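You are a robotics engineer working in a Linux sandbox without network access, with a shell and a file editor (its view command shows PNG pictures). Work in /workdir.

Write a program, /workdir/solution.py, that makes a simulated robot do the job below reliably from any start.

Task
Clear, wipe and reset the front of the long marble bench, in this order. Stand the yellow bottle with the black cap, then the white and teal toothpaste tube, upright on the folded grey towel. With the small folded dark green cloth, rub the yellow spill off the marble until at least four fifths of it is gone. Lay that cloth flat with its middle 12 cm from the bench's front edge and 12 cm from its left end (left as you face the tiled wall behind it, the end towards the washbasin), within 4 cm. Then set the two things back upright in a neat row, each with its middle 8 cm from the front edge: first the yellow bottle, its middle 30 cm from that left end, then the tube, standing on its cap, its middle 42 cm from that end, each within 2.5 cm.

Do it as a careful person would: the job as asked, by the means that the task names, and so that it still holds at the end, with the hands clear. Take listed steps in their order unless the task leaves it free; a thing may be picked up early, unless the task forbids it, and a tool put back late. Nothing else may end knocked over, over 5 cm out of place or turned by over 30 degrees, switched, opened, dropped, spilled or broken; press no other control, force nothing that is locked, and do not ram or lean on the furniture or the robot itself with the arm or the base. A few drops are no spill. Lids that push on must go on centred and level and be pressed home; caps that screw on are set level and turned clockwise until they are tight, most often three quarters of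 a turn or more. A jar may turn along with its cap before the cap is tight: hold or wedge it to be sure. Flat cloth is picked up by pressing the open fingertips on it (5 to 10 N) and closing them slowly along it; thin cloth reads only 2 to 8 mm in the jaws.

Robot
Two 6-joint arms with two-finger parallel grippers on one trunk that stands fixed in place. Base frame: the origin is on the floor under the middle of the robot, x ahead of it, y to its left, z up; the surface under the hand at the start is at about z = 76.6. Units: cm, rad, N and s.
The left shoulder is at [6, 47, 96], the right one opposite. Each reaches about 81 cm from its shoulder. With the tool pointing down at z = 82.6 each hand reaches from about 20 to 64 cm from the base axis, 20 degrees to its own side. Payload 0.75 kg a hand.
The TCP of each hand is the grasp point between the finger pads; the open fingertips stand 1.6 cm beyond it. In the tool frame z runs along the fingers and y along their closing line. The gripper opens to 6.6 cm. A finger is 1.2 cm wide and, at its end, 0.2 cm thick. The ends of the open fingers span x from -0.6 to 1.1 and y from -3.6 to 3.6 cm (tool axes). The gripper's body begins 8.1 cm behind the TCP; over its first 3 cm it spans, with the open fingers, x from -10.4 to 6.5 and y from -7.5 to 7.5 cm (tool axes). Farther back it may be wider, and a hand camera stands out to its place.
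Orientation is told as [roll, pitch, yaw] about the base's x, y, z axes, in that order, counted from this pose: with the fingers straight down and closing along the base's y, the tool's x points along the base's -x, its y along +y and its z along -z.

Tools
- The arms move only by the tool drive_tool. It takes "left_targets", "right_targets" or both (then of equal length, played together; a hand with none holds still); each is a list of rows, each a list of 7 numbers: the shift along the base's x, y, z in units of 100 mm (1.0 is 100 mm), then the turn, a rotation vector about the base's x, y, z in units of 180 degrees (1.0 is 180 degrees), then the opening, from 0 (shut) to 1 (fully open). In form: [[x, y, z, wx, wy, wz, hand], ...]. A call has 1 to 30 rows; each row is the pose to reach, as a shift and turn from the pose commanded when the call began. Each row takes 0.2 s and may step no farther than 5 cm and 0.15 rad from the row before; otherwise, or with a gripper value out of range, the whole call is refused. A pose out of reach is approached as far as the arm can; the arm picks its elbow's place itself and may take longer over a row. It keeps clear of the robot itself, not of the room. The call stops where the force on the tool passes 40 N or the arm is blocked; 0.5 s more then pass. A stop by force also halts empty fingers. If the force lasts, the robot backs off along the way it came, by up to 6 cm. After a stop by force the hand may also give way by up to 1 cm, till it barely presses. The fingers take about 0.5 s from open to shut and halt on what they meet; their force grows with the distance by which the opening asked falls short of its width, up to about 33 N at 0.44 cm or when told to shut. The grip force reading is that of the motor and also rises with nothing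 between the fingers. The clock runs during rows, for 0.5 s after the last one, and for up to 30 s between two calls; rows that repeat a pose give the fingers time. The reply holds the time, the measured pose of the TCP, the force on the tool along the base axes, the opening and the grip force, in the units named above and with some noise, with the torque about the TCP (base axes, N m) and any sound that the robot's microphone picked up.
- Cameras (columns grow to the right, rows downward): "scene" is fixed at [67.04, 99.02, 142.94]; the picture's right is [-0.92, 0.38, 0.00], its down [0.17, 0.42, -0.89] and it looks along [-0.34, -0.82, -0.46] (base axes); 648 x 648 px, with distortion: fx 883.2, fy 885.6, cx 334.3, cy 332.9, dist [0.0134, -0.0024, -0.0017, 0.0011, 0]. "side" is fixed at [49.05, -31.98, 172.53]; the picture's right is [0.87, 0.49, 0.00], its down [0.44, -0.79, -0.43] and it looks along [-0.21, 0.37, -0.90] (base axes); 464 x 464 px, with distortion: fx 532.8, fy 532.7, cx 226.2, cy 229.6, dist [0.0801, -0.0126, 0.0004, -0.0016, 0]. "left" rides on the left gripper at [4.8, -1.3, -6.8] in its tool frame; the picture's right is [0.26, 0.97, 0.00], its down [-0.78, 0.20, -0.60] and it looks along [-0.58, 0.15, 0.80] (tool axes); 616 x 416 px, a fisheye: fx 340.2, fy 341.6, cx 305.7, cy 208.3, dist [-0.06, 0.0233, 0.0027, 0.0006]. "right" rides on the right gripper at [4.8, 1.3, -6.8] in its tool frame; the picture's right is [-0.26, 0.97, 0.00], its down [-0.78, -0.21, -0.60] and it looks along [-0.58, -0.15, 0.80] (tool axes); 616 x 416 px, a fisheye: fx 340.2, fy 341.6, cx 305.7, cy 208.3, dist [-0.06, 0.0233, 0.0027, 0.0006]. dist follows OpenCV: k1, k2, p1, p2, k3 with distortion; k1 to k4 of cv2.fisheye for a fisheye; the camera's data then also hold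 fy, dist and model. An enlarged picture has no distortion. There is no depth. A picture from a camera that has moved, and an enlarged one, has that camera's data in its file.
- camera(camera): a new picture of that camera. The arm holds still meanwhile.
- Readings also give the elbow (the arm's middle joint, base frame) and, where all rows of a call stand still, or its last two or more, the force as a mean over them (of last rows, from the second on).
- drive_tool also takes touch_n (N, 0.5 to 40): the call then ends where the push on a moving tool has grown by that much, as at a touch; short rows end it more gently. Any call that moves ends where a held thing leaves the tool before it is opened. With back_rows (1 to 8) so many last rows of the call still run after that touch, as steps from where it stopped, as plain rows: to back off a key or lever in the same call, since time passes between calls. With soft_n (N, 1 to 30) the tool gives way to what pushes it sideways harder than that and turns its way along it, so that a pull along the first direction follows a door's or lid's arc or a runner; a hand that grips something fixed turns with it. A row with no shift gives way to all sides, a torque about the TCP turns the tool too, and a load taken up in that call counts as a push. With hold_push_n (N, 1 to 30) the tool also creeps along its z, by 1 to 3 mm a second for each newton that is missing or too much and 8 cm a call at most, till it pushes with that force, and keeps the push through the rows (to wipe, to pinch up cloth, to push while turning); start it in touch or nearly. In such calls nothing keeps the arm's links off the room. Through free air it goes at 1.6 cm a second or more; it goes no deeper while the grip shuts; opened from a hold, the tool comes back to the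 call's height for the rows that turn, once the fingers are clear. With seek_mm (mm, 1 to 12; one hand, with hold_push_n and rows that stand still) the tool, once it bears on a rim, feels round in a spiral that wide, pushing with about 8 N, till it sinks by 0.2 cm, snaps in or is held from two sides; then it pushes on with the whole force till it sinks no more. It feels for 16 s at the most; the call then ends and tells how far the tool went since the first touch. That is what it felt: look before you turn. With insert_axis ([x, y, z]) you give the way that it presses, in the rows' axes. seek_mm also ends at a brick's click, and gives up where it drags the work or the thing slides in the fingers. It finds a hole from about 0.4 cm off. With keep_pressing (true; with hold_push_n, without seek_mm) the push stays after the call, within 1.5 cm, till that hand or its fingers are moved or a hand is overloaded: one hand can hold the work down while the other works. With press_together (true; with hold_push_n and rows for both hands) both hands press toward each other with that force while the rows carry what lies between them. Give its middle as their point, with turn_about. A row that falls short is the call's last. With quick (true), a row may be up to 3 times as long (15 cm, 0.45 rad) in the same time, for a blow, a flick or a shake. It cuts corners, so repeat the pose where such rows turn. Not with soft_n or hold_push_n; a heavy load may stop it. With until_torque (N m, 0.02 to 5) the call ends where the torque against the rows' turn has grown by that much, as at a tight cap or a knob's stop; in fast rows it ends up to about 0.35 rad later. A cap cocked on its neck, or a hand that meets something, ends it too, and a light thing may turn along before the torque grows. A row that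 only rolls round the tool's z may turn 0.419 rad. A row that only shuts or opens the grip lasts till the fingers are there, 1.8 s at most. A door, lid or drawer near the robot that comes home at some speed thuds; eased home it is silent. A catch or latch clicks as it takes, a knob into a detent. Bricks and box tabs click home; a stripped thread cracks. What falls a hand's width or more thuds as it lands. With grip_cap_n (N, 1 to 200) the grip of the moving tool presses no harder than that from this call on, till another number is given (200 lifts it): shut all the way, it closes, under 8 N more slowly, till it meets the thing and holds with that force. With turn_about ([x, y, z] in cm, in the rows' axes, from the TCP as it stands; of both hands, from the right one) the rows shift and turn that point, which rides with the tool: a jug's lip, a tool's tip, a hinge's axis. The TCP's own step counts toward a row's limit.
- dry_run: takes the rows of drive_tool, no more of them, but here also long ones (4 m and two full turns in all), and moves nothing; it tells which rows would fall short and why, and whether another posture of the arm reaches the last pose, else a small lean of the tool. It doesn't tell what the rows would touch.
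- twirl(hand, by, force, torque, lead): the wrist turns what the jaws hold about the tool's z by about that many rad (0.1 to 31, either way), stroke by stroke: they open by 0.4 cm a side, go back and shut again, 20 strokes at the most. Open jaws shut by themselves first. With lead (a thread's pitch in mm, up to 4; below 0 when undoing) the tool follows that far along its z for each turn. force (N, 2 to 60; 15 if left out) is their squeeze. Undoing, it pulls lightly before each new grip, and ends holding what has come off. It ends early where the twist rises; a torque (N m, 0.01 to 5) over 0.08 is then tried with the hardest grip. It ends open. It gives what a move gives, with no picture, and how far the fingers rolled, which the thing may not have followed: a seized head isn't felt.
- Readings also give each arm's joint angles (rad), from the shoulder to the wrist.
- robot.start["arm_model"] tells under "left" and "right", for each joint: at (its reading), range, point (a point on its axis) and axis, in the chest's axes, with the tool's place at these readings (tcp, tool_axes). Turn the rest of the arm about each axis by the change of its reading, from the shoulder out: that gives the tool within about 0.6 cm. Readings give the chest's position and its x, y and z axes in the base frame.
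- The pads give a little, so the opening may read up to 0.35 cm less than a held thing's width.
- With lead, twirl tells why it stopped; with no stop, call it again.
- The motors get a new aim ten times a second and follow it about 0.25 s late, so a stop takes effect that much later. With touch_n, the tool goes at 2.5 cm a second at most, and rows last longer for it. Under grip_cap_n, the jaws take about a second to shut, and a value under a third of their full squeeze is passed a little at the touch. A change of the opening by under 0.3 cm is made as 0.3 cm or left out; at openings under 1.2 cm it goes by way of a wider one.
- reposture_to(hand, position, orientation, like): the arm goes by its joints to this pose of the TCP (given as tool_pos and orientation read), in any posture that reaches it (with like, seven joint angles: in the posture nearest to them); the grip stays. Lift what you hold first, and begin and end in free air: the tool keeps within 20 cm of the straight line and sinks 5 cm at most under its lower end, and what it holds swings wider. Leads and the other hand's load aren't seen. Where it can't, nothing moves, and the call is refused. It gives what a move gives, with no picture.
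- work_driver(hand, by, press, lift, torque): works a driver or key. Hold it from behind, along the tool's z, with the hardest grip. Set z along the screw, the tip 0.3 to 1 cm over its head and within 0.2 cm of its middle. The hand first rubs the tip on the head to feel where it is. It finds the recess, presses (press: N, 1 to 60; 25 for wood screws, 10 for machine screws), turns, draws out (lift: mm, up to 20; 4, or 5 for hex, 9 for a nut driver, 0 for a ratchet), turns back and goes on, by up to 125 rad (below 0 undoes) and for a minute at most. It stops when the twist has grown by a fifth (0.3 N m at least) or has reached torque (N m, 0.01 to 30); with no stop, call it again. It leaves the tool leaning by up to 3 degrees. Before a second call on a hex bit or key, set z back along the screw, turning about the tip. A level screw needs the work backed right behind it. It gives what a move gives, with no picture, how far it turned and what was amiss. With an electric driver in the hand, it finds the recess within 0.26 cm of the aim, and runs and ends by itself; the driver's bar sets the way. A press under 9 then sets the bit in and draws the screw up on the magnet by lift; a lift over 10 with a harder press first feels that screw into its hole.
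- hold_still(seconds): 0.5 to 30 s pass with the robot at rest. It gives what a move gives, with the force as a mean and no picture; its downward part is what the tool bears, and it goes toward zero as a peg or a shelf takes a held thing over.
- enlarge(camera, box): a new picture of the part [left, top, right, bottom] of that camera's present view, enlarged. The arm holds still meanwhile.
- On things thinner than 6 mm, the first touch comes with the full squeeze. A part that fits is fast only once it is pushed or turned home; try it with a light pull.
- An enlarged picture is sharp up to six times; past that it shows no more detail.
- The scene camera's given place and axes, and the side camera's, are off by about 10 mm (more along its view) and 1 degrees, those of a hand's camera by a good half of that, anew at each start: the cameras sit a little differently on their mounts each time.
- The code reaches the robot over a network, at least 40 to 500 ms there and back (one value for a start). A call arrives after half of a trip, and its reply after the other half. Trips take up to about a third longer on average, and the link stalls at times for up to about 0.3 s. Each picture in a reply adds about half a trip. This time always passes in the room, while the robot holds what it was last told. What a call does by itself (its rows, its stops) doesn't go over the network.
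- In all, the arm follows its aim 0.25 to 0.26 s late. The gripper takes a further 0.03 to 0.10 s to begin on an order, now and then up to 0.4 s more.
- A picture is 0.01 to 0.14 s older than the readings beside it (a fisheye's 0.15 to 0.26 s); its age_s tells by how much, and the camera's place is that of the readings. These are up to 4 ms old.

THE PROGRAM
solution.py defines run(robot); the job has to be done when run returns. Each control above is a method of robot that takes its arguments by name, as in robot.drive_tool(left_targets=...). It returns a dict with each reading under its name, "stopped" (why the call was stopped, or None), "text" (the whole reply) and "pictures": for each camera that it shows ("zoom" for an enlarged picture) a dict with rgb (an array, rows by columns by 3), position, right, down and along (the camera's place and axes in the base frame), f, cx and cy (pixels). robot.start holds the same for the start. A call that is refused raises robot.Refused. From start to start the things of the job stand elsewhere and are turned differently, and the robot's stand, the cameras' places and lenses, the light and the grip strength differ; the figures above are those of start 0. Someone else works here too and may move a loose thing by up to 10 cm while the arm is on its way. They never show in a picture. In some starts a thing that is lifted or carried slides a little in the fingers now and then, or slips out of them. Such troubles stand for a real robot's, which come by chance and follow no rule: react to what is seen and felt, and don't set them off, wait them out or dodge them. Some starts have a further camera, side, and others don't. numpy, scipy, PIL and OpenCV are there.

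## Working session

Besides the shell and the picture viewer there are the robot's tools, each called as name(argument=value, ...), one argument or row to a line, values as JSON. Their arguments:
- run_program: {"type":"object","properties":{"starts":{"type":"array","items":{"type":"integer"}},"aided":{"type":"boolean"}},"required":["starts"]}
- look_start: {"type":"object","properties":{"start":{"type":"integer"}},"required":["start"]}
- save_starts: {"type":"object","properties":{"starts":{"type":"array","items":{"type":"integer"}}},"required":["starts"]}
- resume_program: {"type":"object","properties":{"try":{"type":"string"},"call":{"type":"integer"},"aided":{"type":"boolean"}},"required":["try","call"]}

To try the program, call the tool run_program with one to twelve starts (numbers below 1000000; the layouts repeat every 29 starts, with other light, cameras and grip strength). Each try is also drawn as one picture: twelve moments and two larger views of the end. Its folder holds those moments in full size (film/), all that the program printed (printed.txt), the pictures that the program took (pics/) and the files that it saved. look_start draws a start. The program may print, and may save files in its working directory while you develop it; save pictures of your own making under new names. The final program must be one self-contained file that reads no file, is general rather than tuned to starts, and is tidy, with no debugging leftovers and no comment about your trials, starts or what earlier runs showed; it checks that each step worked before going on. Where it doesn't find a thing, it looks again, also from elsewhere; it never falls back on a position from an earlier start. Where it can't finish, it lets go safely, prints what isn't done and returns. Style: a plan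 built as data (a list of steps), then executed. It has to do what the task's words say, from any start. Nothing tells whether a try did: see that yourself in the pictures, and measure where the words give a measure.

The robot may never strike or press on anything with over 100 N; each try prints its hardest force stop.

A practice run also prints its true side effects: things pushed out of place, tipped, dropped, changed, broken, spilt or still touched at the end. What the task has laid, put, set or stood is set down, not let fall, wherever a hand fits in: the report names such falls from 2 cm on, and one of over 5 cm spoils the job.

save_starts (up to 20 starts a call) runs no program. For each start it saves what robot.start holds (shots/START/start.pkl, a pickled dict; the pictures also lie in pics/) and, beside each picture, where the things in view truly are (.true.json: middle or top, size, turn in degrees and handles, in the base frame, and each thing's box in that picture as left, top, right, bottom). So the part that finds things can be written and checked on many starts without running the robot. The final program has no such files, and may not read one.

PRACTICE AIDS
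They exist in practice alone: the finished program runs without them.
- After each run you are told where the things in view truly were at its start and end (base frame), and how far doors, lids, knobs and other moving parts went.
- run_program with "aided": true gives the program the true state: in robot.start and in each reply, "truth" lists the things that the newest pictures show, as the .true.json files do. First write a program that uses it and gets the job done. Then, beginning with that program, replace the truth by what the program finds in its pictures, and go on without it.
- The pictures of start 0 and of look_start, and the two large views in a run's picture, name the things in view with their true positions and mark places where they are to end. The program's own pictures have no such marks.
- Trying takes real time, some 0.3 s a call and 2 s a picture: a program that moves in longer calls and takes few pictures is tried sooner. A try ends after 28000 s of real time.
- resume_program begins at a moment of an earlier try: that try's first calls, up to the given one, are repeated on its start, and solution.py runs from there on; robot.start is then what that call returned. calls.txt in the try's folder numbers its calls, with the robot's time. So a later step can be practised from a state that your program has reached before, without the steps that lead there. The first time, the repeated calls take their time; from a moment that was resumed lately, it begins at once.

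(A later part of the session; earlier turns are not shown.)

View /workdir/dev/m.png

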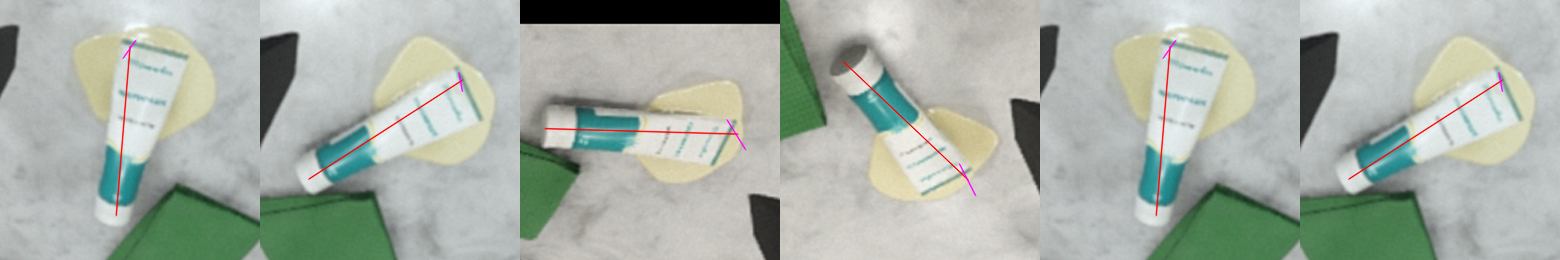

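```bash
cd /workdir && ls && cat build.sh && wc -l src/*.py && cat src/a_head.py
```

```text
__pycache__
build.sh
dev
old
pics
runs
shots
solution.py
src
start0
#!/bin/bash
cd /workdir
if [ "$1" = final ]; then cat src/[a-m]_*.py | grep -v '#DBG' > solution.py; else cat src/[a-m]_*.py src/z_dbg.py > solution.py; fi
python -m py_compile solution.py && wc -l solution.py
  364 src/a_head.py
  288 src/b_see.py
  221 src/c_plan.py
  113 src/d_rig.py
  466 src/e_job.py
   50 src/z_dbg.py
   27 src/zz_topple.py
 1529 total
"""Clear, wipe and reset the front of the marble bench.

Units are cm, rad and N, in the robot's base frame. The arms' readings are off by
several degrees, so both hand cameras first survey the bench, and the veins of the
marble give each arm's joint offsets. All poses below are true poses.
"""
import itertools
from dataclasses import dataclass

import cv2
import numpy as np
from scipy.optimize import least_squares
from scipy.spatial.transform import Rotation

TOP = 76.6                      # height of the marble
GRIP = 10.9                     # height of the grip above a tall thing's foot
UP = np.array([0.0, 0.0, 1.0])
FINGERS_DOWN = np.diag([-1.0, 1.0, -1.0])
FINGERTIPS = np.array([1.0, 0.0, 1.6])      # in the tool frame
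HANDS = ("left", "right")
OTHER = {"left": "right", "right": "left"}


class Trouble(Exception):
    """Something did not go as planned."""


# ---------------------------------------------------------------- geometry

def turn(vector):
    """Rotation matrix of a rotation vector."""
    return cv2.Rodrigues(np.asarray(vector, float))[0]


def turn_between(start, end):
    """Rotation vector, in base axes, that takes one orientation to another."""
    return Rotation.from_matrix(end @ start.T).as_rotvec()


def squared_up(axes):
    u, _, vt = np.linalg.svd(np.array(axes, float).T)
    return u @ vt


def stacked(*columns):
    return np.stack(np.broadcast_arrays(*columns), -1).astype(float)


def at_height(places, z):
    places = np.asarray(places, float)
    return stacked(places[..., 0], places[..., 1], z)


def along(heading):
    return stacked(np.cos(heading), np.sin(heading), 0.0)


def apart(first, second):
    """Distance as seen from above."""
    return np.linalg.norm(np.asarray(first)[..., :2] - np.asarray(second)[..., :2], axis=-1)


def hand_pose(places, heading, lean):
    """A hand's pose: the fingers point down, lean towards the heading and close level."""
    return stacked(*np.moveaxis(np.asarray(places, float), -1, 0), heading, lean)


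def tool_axes(poses):
    forward, lean = along(poses[..., 3]), poses[..., 4:]
    x, z = -np.cos(lean) * forward - np.sin(lean) * UP, np.sin(lean) * forward - np.cos(lean) * UP
    return np.stack([x, np.cross(z, x), z], -1)


def shifted(poses, shift):
    return hand_pose(poses[..., :3] + shift, poses[..., 3], poses[..., 4])


def drawn_back(poses, distance):
    return shifted(poses, -np.asarray(distance)[..., None] * tool_axes(poses)[..., 2])


def filled_in(poses, step=2.0):
    """A path through these places or hand poses, in short steps."""
    path = [np.asarray(poses[0], float)]
    for pose in poses[1:]:
        change = pose - path[-1]
        length = max(np.linalg.norm(change[:3]), 25 * np.linalg.norm(change[3:]))
        path.extend(np.linspace(path[-1], pose, int(length / step) + 2)[1:])


def wrap(angle, period=2 * np.pi):
    return (angle + period / 2) % period - period / 2


def blur(image, sigma):
    return cv2.GaussianBlur(image, (0, 0), sigma)


class Lens:
    """The fisheye of a hand's camera. Points and rays are in the camera's axes."""

    def __init__(self, picture):
        self.focal = np.array([picture["f"], picture.get("fy", picture["f"])])
        self.centre = np.array([picture["cx"], picture["cy"]])
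        self.dist = np.asarray(picture.get("dist", np.zeros(4)), float)
        self.unhidden = np.ones(picture["rgb"].shape[:2], np.float32)       # by the open fingers

    def _bend(self, angle):
        k, square = self.dist, angle * angle
        return 1 + square * (k[0] + square * (k[1] + square * (k[2] + square * k[3])))

    def pixels(self, points):
        radius = np.hypot(points[..., 0], points[..., 1]) + 1e-9
        angle = np.arctan2(radius, points[..., 2])
        return points[..., :2] * (angle * self._bend(angle) / radius)[..., None] * self.focal + self.centre

    def rays(self, pixels):
        flat = (pixels - self.centre) / self.focal
        bent = np.linalg.norm(flat, axis=-1) + 1e-9
        angle = bent
        for _ in range(5):
            angle = bent / self._bend(angle)
        return np.concatenate([flat * (np.sin(angle) / bent)[..., None], np.cos(angle)[..., None]], -1)

    def sample(self, image, points):
        """Values of an image where a table of points is seen, 0 outside it."""
        return cv2.remap(image, self.pixels(points).astype(np.float32), None, cv2.INTER_LINEAR)


class Arm:
    """Kinematics of one arm, with the offsets of its joints and of its camera."""

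    JOINTS = [0, 1, 3, 4, 5, 6]

    def __init__(self, start, hand):
        model, chest = start["arm_model"][hand], np.array(start["chest position"])
        self.hand = hand
        self.home = np.array(model["at"])[self.JOINTS]
        self.limits = np.array(model["range"])[self.JOINTS]
        self.points = np.array(model["point"])[self.JOINTS] + chest
        self.axes = np.array(model["axis"])[self.JOINTS]
        self.axes /= np.linalg.norm(self.axes, axis=1, keepdims=True)
        self.tcp, self.tool = np.array(model["tcp"]) + chest, squared_up(model["tool_axes"])
        self.shoulder = self.points[1]
        self.lengths = np.linalg.norm(np.diff([*self.points[[1, 2, 4]], self.tcp], axis=0), axis=1)
        self.longest = 0.95 * self.lengths[:2].sum()        # nearer full stretch, friction reads as a force
        picture = start["pictures"][hand]
        place, axes = self.read_pose(start)
        self.mount = ((picture["position"] - place) @ axes,
                      axes.T @ squared_up([picture[k] for k in ("right", "down", "along")]))
        self.errors = np.zeros(12)      # six joints, the camera's shift, the camera's turn
        self.lens = Lens(picture)

    def read_pose(self, reading):
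        turned = Rotation.from_euler("xyz", reading[self.hand + "_orientation"]).as_matrix()
        return np.array(reading[self.hand + "_tool_pos"]), turned @ FINGERS_DOWN

    def read_joints(self, reading):
        return np.array(reading[self.hand + "_joint angles"])[self.JOINTS]

    def chain(self, joints):
        """TCP, tool axes, and a point and the axis of each joint."""
        rotation, shift, points, axes = np.eye(3), np.zeros(3), [], []
        for point, axis, angle in zip(self.points, self.axes, joints - self.home):
            points.append(rotation @ point + shift)
            axes.append(rotation @ axis)
            rotation = rotation @ turn(axis * angle)
            shift = points[-1] - rotation @ point
        return rotation @ self.tcp + shift, rotation @ self.tool, np.array(points), np.array(axes)

    def true_pose(self, joints):
        return self.chain(joints + self.errors[:6])[:2]

    def camera_pose(self, joints, errors=None):
        errors = self.errors if errors is None else errors
        place, axes = self.chain(joints + errors[:6])[:2]
        return place + axes @ (self.mount[0] + errors[6:9]), axes @ turn(errors[9:]) @ self.mount[1]

    def solve(self, place, axes, seed):
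        """Joint readings at which the tool truly has this pose; None if out of reach."""
        joints = np.array(seed, float)
        for _ in range(50):
            now, now_axes, points, joint_axes = self.chain(joints + self.errors[:6])
            miss = np.r_[place - now, 20 * cv2.Rodrigues(axes @ now_axes.T)[0].ravel()]
            if np.linalg.norm(miss) < 0.02:
                return joints
            jacobian = np.vstack([np.cross(joint_axes, now - points).T, 20 * joint_axes.T])
            step = jacobian.T @ np.linalg.solve(jacobian @ jacobian.T + 0.5 * np.eye(6), miss)
            joints = np.clip(joints + step * min(1.0, 0.4 / np.abs(step).max()), *self.limits.T)
        return None

    def solve_path(self, poses, seed):
        """Joint readings along a path of hand poses; None if any of them is out of reach."""
        path = [seed]
        for pose in poses:
            path.append(self.solve(pose[:3], tool_axes(pose), path[-1]))
            if path[-1] is None:
                return None
        return path[1:]

    def heading_to(self, place):
        return np.arctan2(place[..., 1] - self.shoulder[1], place[..., 0] - self.shoulder[0])

    def wrist(self, poses):
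        return drawn_back(poses, self.lengths[2])[..., :3]

    def within_reach(self, poses):
        """Hand poses, drawn in towards the shoulder where the arm's length needs it."""
        wrist = self.wrist(poses)
        most = np.sqrt((self.longest - 0.2) ** 2 - (wrist[..., 2] - self.shoulder[2]) ** 2)
        return shifted(poses, -(apart(wrist, self.shoulder) - most).clip(0)[..., None] * along(self.heading_to(wrist)))

    def slack(self, poses):
        """How far, roughly in cm, hand poses keep from a stretched arm, a straight wrist and the trunk."""
        (upper, fore, _), fingers, wrist = self.lengths, tool_axes(poses)[..., 2], self.wrist(poses)
        span, out = np.linalg.norm(wrist - self.shoulder, axis=-1), apart(wrist, self.shoulder)
        pitch = (np.arctan2(wrist[..., 2] - self.shoulder[2], out)
                 - np.arccos(np.clip((span ** 2 + fore ** 2 - upper ** 2) / (2 * span * fore), -1, 1)))
        heading = self.heading_to(wrist)
        outward = (fingers * along(heading)).sum(-1)
        bend = np.arccos(np.clip(np.cos(pitch) * outward + np.sin(pitch) * fingers[..., 2], -1, 1))
        downward = np.sin(pitch) * outward - np.cos(pitch) * fingers[..., 2]
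        return np.min([self.longest - span, 15 * (bend - 0.25), 15 * (downward - 0.1), out - 14,
                       10 * (2.5 - np.abs(poses[..., 3] - heading)), apart(wrist, UP) - 20], 0)


class View:
    """A picture and the camera that took it."""

    def __init__(self, picture, arm, joints):
        self.rgb, self.arm, self.joints, self.shades = picture["rgb"], arm, joints, {}
        self.update_pose()
        self._measure_colours()

    def update_pose(self):
        self.place, self.axes = self.arm.camera_pose(self.joints)

    def rays_to(self, points):
        local = (points - self.place) @ self.axes
        return local / np.linalg.norm(local, axis=-1, keepdims=True)

    def sample(self, image, points):
        return self.arm.lens.sample(image, (points - self.place) @ self.axes)

    def shade_at(self, shade, points):
        """How much of a shade is seen at a table of points, and which of them are in sight."""
        if shade not in self.shades:
            values = SHADES[shade](self)
            known = self.arm.lens.unhidden * np.isfinite(values)
            latest = list(self.shades.items())[-1:]
            self.shades = dict(latest + [(shade, np.dstack([np.nan_to_num(values) * known, known]))])
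        return np.moveaxis(self.sample(self.shades[shade], points), -1, 0)

    def _measure_colours(self):
        """Logarithmic brightness, redness and yellowness, all counted from the marble's."""
        height, width = self.rgb.shape[:2]
        rays = self.arm.lens.rays(stacked(*np.meshgrid(np.arange(width), np.arange(height)))) @ self.axes.T
        ground = self.place + rays * (TOP - self.place[2]) / np.minimum(rays[..., 2:], -1e-3)
        logs = np.log(blur(self.rgb.astype(np.float32), 0.7) + 4)
        light = logs.mean(2)
        red, yellow = logs[..., 0] - logs[..., 1], logs[..., :2].mean(2) - logs[..., 2]
        bench = (np.abs(ground[..., 0] - 46) < 17) & (np.abs(ground[..., 1] + 20) < 50)
        if bench.sum() < 2000:
            bench = np.ones_like(bench)
        level = np.percentile(light[bench], 80)
        bright = bench & (light > level - 0.2)
        self.light = light - level
        self.red, self.yellow = red - np.median(red[bright]), yellow - np.median(yellow[bright])
        self.steep = np.linalg.norm(ground - self.place, axis=-1) < 3.3 * (self.place[2] - TOP)


# ------------------------------------------------------------- calibration

CELL = 0.2
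CORNER = np.array([14.0, -70.0])
GRID = at_height(CORNER + CELL * np.stack(np.mgrid[:320, :610], -1), TOP)
ERROR_SPREAD = np.array([0.02, 0.012, 0.012, 0.06, 0.04, 0.06] + [0.6] * 3 + [0.008] * 3)


def veins(view):
    """The bare marble's pattern as seen from straight above, and where it is seen."""
    slope = np.hypot(cv2.Sobel(view.light, cv2.CV_32F, 1, 0), cv2.Sobel(view.light, cv2.CV_32F, 0, 1)) / 8
    other = ((np.hypot(blur(view.red, 1.2), blur(view.yellow, 1.2)) > 0.05) | (view.light < -0.45)
             | (slope > 0.045) | ~view.steep | (view.rgb.min(2) > 252))
    bare = 1 - cv2.dilate(other.astype(np.float32), np.ones((5, 5), np.uint8))
    seen = (view.sample(bare, GRID) > 0.99).astype(np.float32)
    light = view.sample(view.light, GRID) * seen

    def mean(image, sigma):
        return blur(image, sigma) / (blur(seen, sigma) + 1e-6)

    pattern = (mean(light, 1) - mean(light, 4)) * seen
    return np.clip(pattern / np.sqrt(mean(pattern ** 2, 10) + 1e-5), -2.5, 2.5), seen


def match_veins(first, second, half, search):
    """Places on the marble where patches of one pattern lie, and where the other has them."""
    size, reach = 2 * half + 1, half + search
    shared = (cv2.blur(first[1], (size, size)) > 0.6) & (cv2.blur(second[1], (size, size)) > 0.4)
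    padded, found = np.pad(second[0], reach), []
    for i, j in half + 12 * np.argwhere(shared[half:-half:12, half:-half:12]):
        patch, mask = (image[i - half:i + half + 1, j - half:j + half + 1] for image in first)
        window = padded[i:i + 2 * reach + 1, j:j + 2 * reach + 1]
        energy = cv2.matchTemplate(window ** 2, mask, cv2.TM_CCORR).clip(0) + 40
        score = cv2.matchTemplate(window, patch, cv2.TM_CCORR) / np.sqrt(energy * (patch ** 2).sum() + 1e-6)
        u, v = np.unravel_index(score.argmax(), score.shape)
        if score[u, v] > 0.4 and min(u, v) > 0 and max(u, v) < 2 * search:
            du, dv = ((a - c) / (2 * (a - 2 * b + c) - 1e-9)
                      for a, b, c in (score[u - 1:u + 2, v], score[u, v - 1:v + 2]))
            found.append((i, j, i + u + du - search, j + v + dv - search))
    found = np.reshape(found, (-1, 2, 2)) * CELL + CORNER
    if len(found) < 10:
        return found[:0]
    fit, agree = cv2.estimateAffine2D(found[:, 0].copy(), found[:, 1].copy(), ransacReprojThreshold=0.5)
    if fit is None or agree.sum() < max(10, 0.55 * len(found)):
        return found[:0]
    return found[agree.ravel() > 0]


def mask_fingers(arm, views):
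    """The open fingers are what stays dark in nearly all of a hand's views."""
    dark = np.percentile([view.light for view in views if view.arm is arm], 75, axis=0) < -0.9
    arm.lens.unhidden = 1 - cv2.dilate(dark.astype(np.float32), np.ones((7, 7), np.uint8))


def calibrate(arms, views):
    """Fit the arms' errors so that all views agree on the marble.

    Returns the remaining disagreement in rad and the count of matches across the two hands.
    """
    def misses(errors):
        errors = dict(zip(HANDS, errors.reshape(2, -1) * ERROR_SPREAD))
        places, axes = map(np.array, zip(*(v.arm.camera_pose(v.joints, errors[v.arm.hand]) for v in views)))
        directions = np.einsum("npij,npj->npi", axes[owners], rays)
        origins = places[owners]
        ranges = (TOP - origins[..., 2]) / directions[..., 2]
        hits = origins[..., :2] + directions[..., :2] * ranges[..., None]
        return (hits[:, 0] - hits[:, 1]) / ranges.mean(1, keepdims=True)

    def residuals(errors):
        scaled = misses(errors) / 0.003
        return np.r_[0.4 * (scaled / (1 + (scaled ** 2).sum(1, keepdims=True)) ** 0.3).ravel(), errors]

    errors = np.concatenate([arms[hand].errors / ERROR_SPREAD for hand in HANDS])
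    for half, search in ((16, 45), (16, 30), (12, 6)):
        patterns = [veins(view) for view in views]
        owners, rays = [], []
        for a, b in zip(*np.triu_indices(len(views), 1)):
            found = at_height(match_veins(patterns[a], patterns[b], half, search), TOP)
            found = found[::1 + len(found) // 40]
            owners += [(a, b)] * len(found)
            rays.append(np.stack([views[a].rays_to(found[:, 0]), views[b].rays_to(found[:, 1])], 1))
        if len(owners) < 50:
            return np.inf, 0
        owners, rays = np.array(owners), np.concatenate(rays)
        errors = least_squares(residuals, errors, max_nfev=25).x
        for hand, fitted in zip(HANDS, errors.reshape(2, -1)):
            arms[hand].errors = fitted * ERROR_SPREAD
        for view in views:
            view.update_pose()
    across = sum(views[a].arm is not views[b].arm for a, b in owners)
    return np.median(np.linalg.norm(misses(errors), axis=1)), across
```

```bash
cd /workdir && cat src/b_see.py
```

```text
# -------------------------------------------------------------- perception

def ramp(values, low, high):
    return np.clip((values - low) / (high - low), 0, 1).astype(np.float32)


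SHADES = {      # how much a pixel has of each shade; nan where something else is in the way
    "yellow": lambda v: (ramp(v.yellow - 1.5 * v.red - 0.3 * np.maximum(v.light + 0.2, 0), 0.04, 0.14)
                         * ramp(v.red, -0.15, -0.05)),
    "black": lambda v: ramp(v.light, -0.6, -1.1) * ramp(v.red, -0.3, -0.15),
    "teal": lambda v: (ramp(np.minimum(-v.red, -2 * v.yellow), 0.03, 0.35)
                       * ramp(v.yellow - v.red, -0.1, 0.0) * ramp(v.light, -1.7, -1.3)),
    "green": lambda v: ramp(-v.red, 0.15, 0.3) * ramp(v.yellow, 0.02, 0.12),
    "grey": lambda v: np.where((v.light > -1.15) & (np.hypot(v.red, v.yellow) < 0.1),
                               ramp(v.light, -0.08, -0.3), np.nan),
    "marble": lambda v: ramp(v.light, -0.6, -0.35) * ramp(np.hypot(v.red, v.yellow), 0.11, 0.05),
    "spill": lambda v: np.clip(v.yellow, -0.1, 0.2) * ramp(v.red, -0.1, -0.05) * ramp(v.light, -0.7, -0.5),
}


def marks(weight, heights, towards=(0,), sides=(0,), across=(0,)):
    """Points of a thing: up its axis, towards the camera, to either side, along its own x."""
    points = [(h, t, s * sign, a) for h in heights for t in towards for s in sides for a in across
              for sign in (1, -1)]
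    return np.c_[points, np.full(len(points), weight / len(points))]


def ring(weight, height, radius):
    return np.vstack([marks(weight / 4, [height], [radius * np.cos(a)], [radius * np.sin(a)])
                      for a in (0.2, 0.6, 1.0, 1.3)])


@dataclass(frozen=True, eq=False)
class Thing:
    """Seen from above, a thing is a rectangle (core, in half sizes) grown by a radius."""
    name: str
    height: float
    core: tuple
    radius: float


@dataclass(frozen=True, eq=False)
class Flat(Thing):
    """A folded piece of cloth."""
    shade: str


@dataclass(frozen=True, eq=False)
class Tall(Thing):
    """A thing that is to stand upright.

    It is known by two features, each a shade and marks where that is (+) or is not (-).
    """
    anchor: float           # height of the first feature
    features: tuple
    faint: float            # the least score that is believed at a place where the thing is expected
    rests: tuple            # the ways it can lie: its tilt and its spin about its own axis
    grip_force: float
    grip_widths: tuple

    @property
    def is_round(self):
        return self.core[0] == self.core[1]


BODY, CRIMP = (2, 4, 6, 8, 10, 12), np.linspace(-2.4, 2.4, 7)
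BOTTLE = Tall(
    "bottle", 17.1, (0.0, 0.0), 2.4, anchor=7.0, faint=0.3, rests=((1.57, 0.0),),
    grip_force=15, grip_widths=(4.0, 5.2), features=(
        ("yellow", np.vstack([marks(0.5, BODY, sides=(1.0, 2.0, 2.25)), marks(-0.35, BODY, sides=(2.55, 2.85)),
                              ring(0.1, 0.8, 2.3), ring(-0.1, -0.5, 2.5)])),
        ("black", np.vstack([marks(0.2, [16.4], sides=(0.6, 1.05)), marks(-0.15, [16.4], sides=(1.5, 1.9)),
                             marks(0.1, [17.1], (-0.6, -1.05)), marks(-0.08, [17.2], (-1.5, -2.0)),
                             marks(0.1, (15.9, 16.2), [1.2]), marks(-0.08, (14.9, 15.3), [1.3])]))))
TUBE = Tall(
    "tube", 16.5, (1.0, 0.0), 1.8, anchor=3.0, faint=0.18, rests=((1.67, 0.0), (1.51, 1.57)),
    grip_force=12, grip_widths=(0.8, 5.4), features=(
        ("teal", np.vstack([ring(0.6, 3.0, 1.7), ring(-0.35, 2.0, 1.7), marks(-0.25, [3.0], sides=(2.1, 2.5))])),
        ("teal", np.vstack([marks(0.4, [16.3], across=CRIMP), marks(-0.2, (15.6, 17.0), across=CRIMP),
                            marks(-0.1, [16.3], across=(-3.2, 3.2))]))))
TOWEL = Flat("towel", 5.5, (11.9, 8.8), 0.0, shade="grey")
CLOTH = Flat("cloth", 2.0, (7.3, 6.3), 0.0, shade="green")
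THINGS = (TOWEL, CLOTH, BOTTLE, TUBE)
OTHER_THING = {BOTTLE: TUBE, TUBE: BOTTLE}


@dataclass
class Sighting:
    """Where a thing is: the middle of its foot, and its own axes with z along its height."""
    foot: np.ndarray
    axes: np.ndarray
    score: float = 1.0

    @property
    def yaw(self):
        return np.arctan2(self.axes[1, 0], self.axes[0, 0])

    @property
    def tilt(self):
        return np.arccos(np.clip(self.axes[2, 2], -1, 1))

    @property
    def lies(self):
        return self.tilt > 0.5

    def local(self, points):
        return (points - self.foot) @ self.axes

    def point(self, *local):
        return self.foot + self.axes @ local

    def pose(self, thing):
        """The anchor's place and a rotation vector."""
        return np.r_[self.point(0, 0, thing.anchor), Rotation.from_matrix(self.axes).as_rotvec()]


def likeness(thing, poses, views, strict=False):
    """How well the views show the thing at each pose, from 0 to 1. If strict, both features have to show."""
    axes = Rotation.from_rotvec(poses[:, 3:]).as_matrix()
    upward, (shown, seen) = axes[:, :, 2], np.zeros((2, len(thing.features), len(poses)))
    for view in views:
        sight = view.place - poses[:, :3]
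        side = np.cross(upward, sight) * np.sign((upward * sight).sum(1, keepdims=True) + 1e-9)
        side /= np.linalg.norm(side, axis=1, keepdims=True)
        frame = np.stack([upward, np.cross(side, upward), side, axes[:, :, 0]], 1)
        for index, (shade, table) in enumerate(thing.features):
            points = poses[:, None, :3] + (table[:, :4] - [thing.anchor, 0, 0, 0]) @ frame
            values, visible = view.shade_at(shade, points)
            shown[index] += values @ table[:, 4]
            seen[index] += visible @ table[:, 4].clip(0)
    overall, both = shown.sum(0) / (seen.sum(0) + 0.3), np.sqrt((shown / (seen + 0.15)).clip(0).prod(0))
    return (overall + both) / 2 if strict else overall


def refine(thing, pose, doubt, views, strict=False):
    """The best pose nearby, by ever narrower random draws. What the views leave open stays as it is.

    doubt tells how far the pose may be off: along the base's axes, then about the thing's own.
    """
    def varied(changes):
        turned = Rotation.from_rotvec(pose[3:]) * Rotation.from_rotvec(changes[:, 3:])
        return np.c_[pose[:3] + changes[:, :3], turned.as_rotvec()]

    random, doubt = np.random.default_rng(0), np.multiply(doubt, [1, 1, 1, 1, 1, not thing.is_round])
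    mean, spread = np.zeros(6), np.ones(6)
    for _ in range(9):
        draws = mean + spread * random.standard_normal((160, 6))
        cost = 0.01 * (draws[:, doubt > 0] ** 2).sum(1) - likeness(thing, varied(draws * doubt), views, strict)
        best = draws[np.argsort(cost)[:16]]
        mean, spread = best.mean(0), 0.35 * spread + 0.65 * best.std(0)
    found = varied(mean[None] * doubt)
    axes = turn(found[0, 3:])
    return Sighting(found[0, :3] - thing.anchor * axes[:, 2], axes, likeness(thing, found, views, strict)[0])


DOUBT_STANDING = (0.5, 0.5, 0.0, 0.0, 0.0, 0.4)
DOUBT_LYING = (0.8, 0.8, 0.4, 0.1, 0.1, 0.2)
DOUBT_HELD = (0.35, 0.35, 0.4, 0.02, 0.02, 0.2)


def standing_poses(thing, anchors):
    yaws = np.arange(1 if thing.is_round else 8) * np.pi / 8
    return np.array([(*anchor, 0, 0, yaw) for anchor in anchors for yaw in yaws])


def lying_poses(thing, places, flats):
    """Poses of a thing that lies at these places, any way round, with each end on what is below it."""
    ways = np.array([(*rest, yaw) for rest in thing.rests for yaw in np.arange(30) * np.pi / 15])
    places, (tilts, spins, yaws) = np.repeat(places, len(ways), 0), np.tile(ways, (len(places), 1)).T
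    first, last = (floor_below(flats, places + (height - thing.anchor) * along(yaws - np.pi / 2), 0.0)
                   for height in (2.0, 14.0))
    rise = (last - first) / 12
    return np.c_[at_height(places, first + rise * (thing.anchor - 2.0) + thing.radius),
                 Rotation.from_euler("zxz", np.c_[spins, tilts - np.arcsin(rise), yaws]).as_rotvec()]


def find_tall(thing, views, flats, corner):
    """The thing's best pose on the front part of the bench, standing or else lying."""
    cells = GRID[::3, ::3][in_front(corner, GRID[::3, ::3], 0.0)]
    cells, found = at_height(cells, floor_below(flats, cells, 0.0)), []
    for lies in (False, True):
        anchors = cells + (thing.radius if lies else thing.anchor) * UP
        round_about = anchors[:, None] + 0.7 * thing.radius * along(np.arange(6.0))
        shown, seen = np.sum([view.shade_at(thing.features[0][0], round_about) for view in views], (0, 3))
        anchors = anchors[np.argsort(-shown / (seen + 3))]
        poses = lying_poses(thing, anchors[:600], flats) if lies else standing_poses(thing, anchors[:1500])
        scores = np.concatenate([likeness(thing, some, views, True) for some in np.array_split(poses, 12)])
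        for _ in range(3):
            best = poses[scores.argmax()]
            scores[np.linalg.norm((poses - best) / [3, 3, 3, 0.6, 0.6, 0.6], axis=1) < 1] = -1
            found.append(refine(thing, best, DOUBT_LYING if lies else DOUBT_STANDING, views, True))
            if found[-1].score > 0.5:
                return found[-1]
    return max(found, key=lambda sighting: sighting.score)


def find_near(thing, known, views):
    """The thing's pose: where it was, or shifted by up to a hand's width."""
    shifts = np.mgrid[-11:11:0.7, -11:11:0.7].reshape(2, -1).T
    poses = known.pose(thing) + np.pad(shifts, ((0, 0), (0, 4)))
    same, moved = (refine(thing, pose, DOUBT_LYING if known.lies else DOUBT_STANDING, views)
                   for pose in (known.pose(thing), poses[likeness(thing, poses, views).argmax()]))
    return moved if moved.score > same.score + 0.05 else same


def find_held(thing, grip, yaw, views):
    """The pose of a thing in the fingers: upright, unless it has clearly swung."""
    pitches, hangs = map(np.ravel, np.meshgrid(0.06 * np.arange(-22, 23), GRIP + np.arange(-1.8, 5, 0.4)))
    turned = Rotation.from_rotvec(np.outer(pitches, along(grip[3] + np.pi / 2))) * Rotation.from_rotvec(yaw * UP)
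    poses = np.c_[grip[:3] + (thing.anchor - hangs)[:, None] * turned.apply(UP), turned.as_rotvec()]
    scores = likeness(thing, poses, views)
    upright, swung = (refine(thing, poses[(scores - cost * np.abs(pitches)).argmax()], DOUBT_HELD, views)
                      for cost in (100, 0.1))
    return swung if swung.score > upright.score + 0.08 else upright


def mosaic(views, shade, heights=(0.0,)):
    """A shade as seen from straight above, at all of these heights over the marble, and where it is seen."""
    values, visible = np.zeros((2, *GRID.shape[:2]), np.float32)
    for view in views:
        shown, known = np.moveaxis([view.shade_at(shade, GRID + height * UP) for height in heights], 1, 0)
        lacking = (known - shown).max(0)
        sure = np.maximum(known.min(0), lacking) if len(heights) > 1 else known[0]
        weight = 1 / (1 + (np.linalg.norm(GRID - view.place, axis=-1) / (view.place[2] - TOP) / 2.2) ** 6)
        values += weight * (sure - lacking)
        visible += weight * sure
    return values / (visible + 1e-3), ramp(visible, 0.0, 0.2)


def match_outline(image, seen, inside, reach, yaws, rim=2.5, allowed=True):
    """The place and yaw at which an outline best parts the shade from the rest.

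    inside gives the depth of points within the outline, below 0 for those outside.
    """
    offsets = CELL * np.stack(np.mgrid[-reach:reach + 1, -reach:reach + 1], -1)
    best = Sighting(np.zeros(3), np.eye(3), -np.inf)
    for yaw in yaws:
        depth = inside(offsets @ turn(yaw * UP)[:2, :2])
        means = []
        for part in (depth > 0, (depth < 0) & (depth > -rim)):
            kernel = (part / part.sum()).astype(np.float32)
            total, share = (cv2.filter2D(layer, -1, kernel, borderType=cv2.BORDER_CONSTANT)
                            for layer in (image * seen, seen))
            means.append((total / (share + 0.02), share))
        score = (means[0][0] - means[1][0]) * ramp(np.minimum(means[0][1], means[1][1]), 0.2, 0.5) * allowed
        index = np.unravel_index(score.argmax(), score.shape)
        if score[index] > best.score:
            best = Sighting(GRID[index].copy(), turn(yaw * UP), score[index])
    return best


def flat_mosaic(thing, views):
    return mosaic(views, thing.shade, (0.1 * thing.height, 0.7 * thing.height))


def find_flat(thing, views, corner):
    """A flat thing's best place on the front part of the bench."""
    image, seen = flat_mosaic(thing, views)
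    half = np.array(thing.core)
    return match_outline(image, seen * (inset(corner, GRID) > 0.3), lambda points: (half - np.abs(points)).min(-1),
                         int((np.hypot(*half) + 3) / CELL), np.arange(36) * np.pi / 36,
                         allowed=in_front(corner, GRID, 2.0))


def is_covered(place, thing, views):
    """False if the views show bare marble round a place that a flat thing is thought to cover."""
    image, seen = flat_mosaic(thing, views)
    return ((1 - image) * seen)[apart(GRID, place) < 3.0].mean() < 0.45


def find_corner(views):
    """The bench's front left corner; its x runs to the wall, its y out over the left end."""
    def inside(points):
        depth = np.minimum(points[..., 0], -points[..., 1])
        return np.where(depth < 1.5, depth, np.nan)

    image, seen = mosaic(views, "marble")
    return match_outline(image, seen, inside, int(30 / CELL), np.radians(np.arange(-8, 9)), rim=1.5)


def find_yellow(views, free):
    """The cells of the grid, among the free ones, that are stained yellow, and how many are unseen."""
    image, seen = mosaic(views, "spill")
    known = free & (seen > 0.5)
    stained = known & (blur(image, 1.0) > np.median(image[known]) + 0.045)
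    return cv2.morphologyEx(stained.astype(np.uint8), cv2.MORPH_OPEN, np.ones((3, 3), np.uint8)) > 0, free & ~known
```

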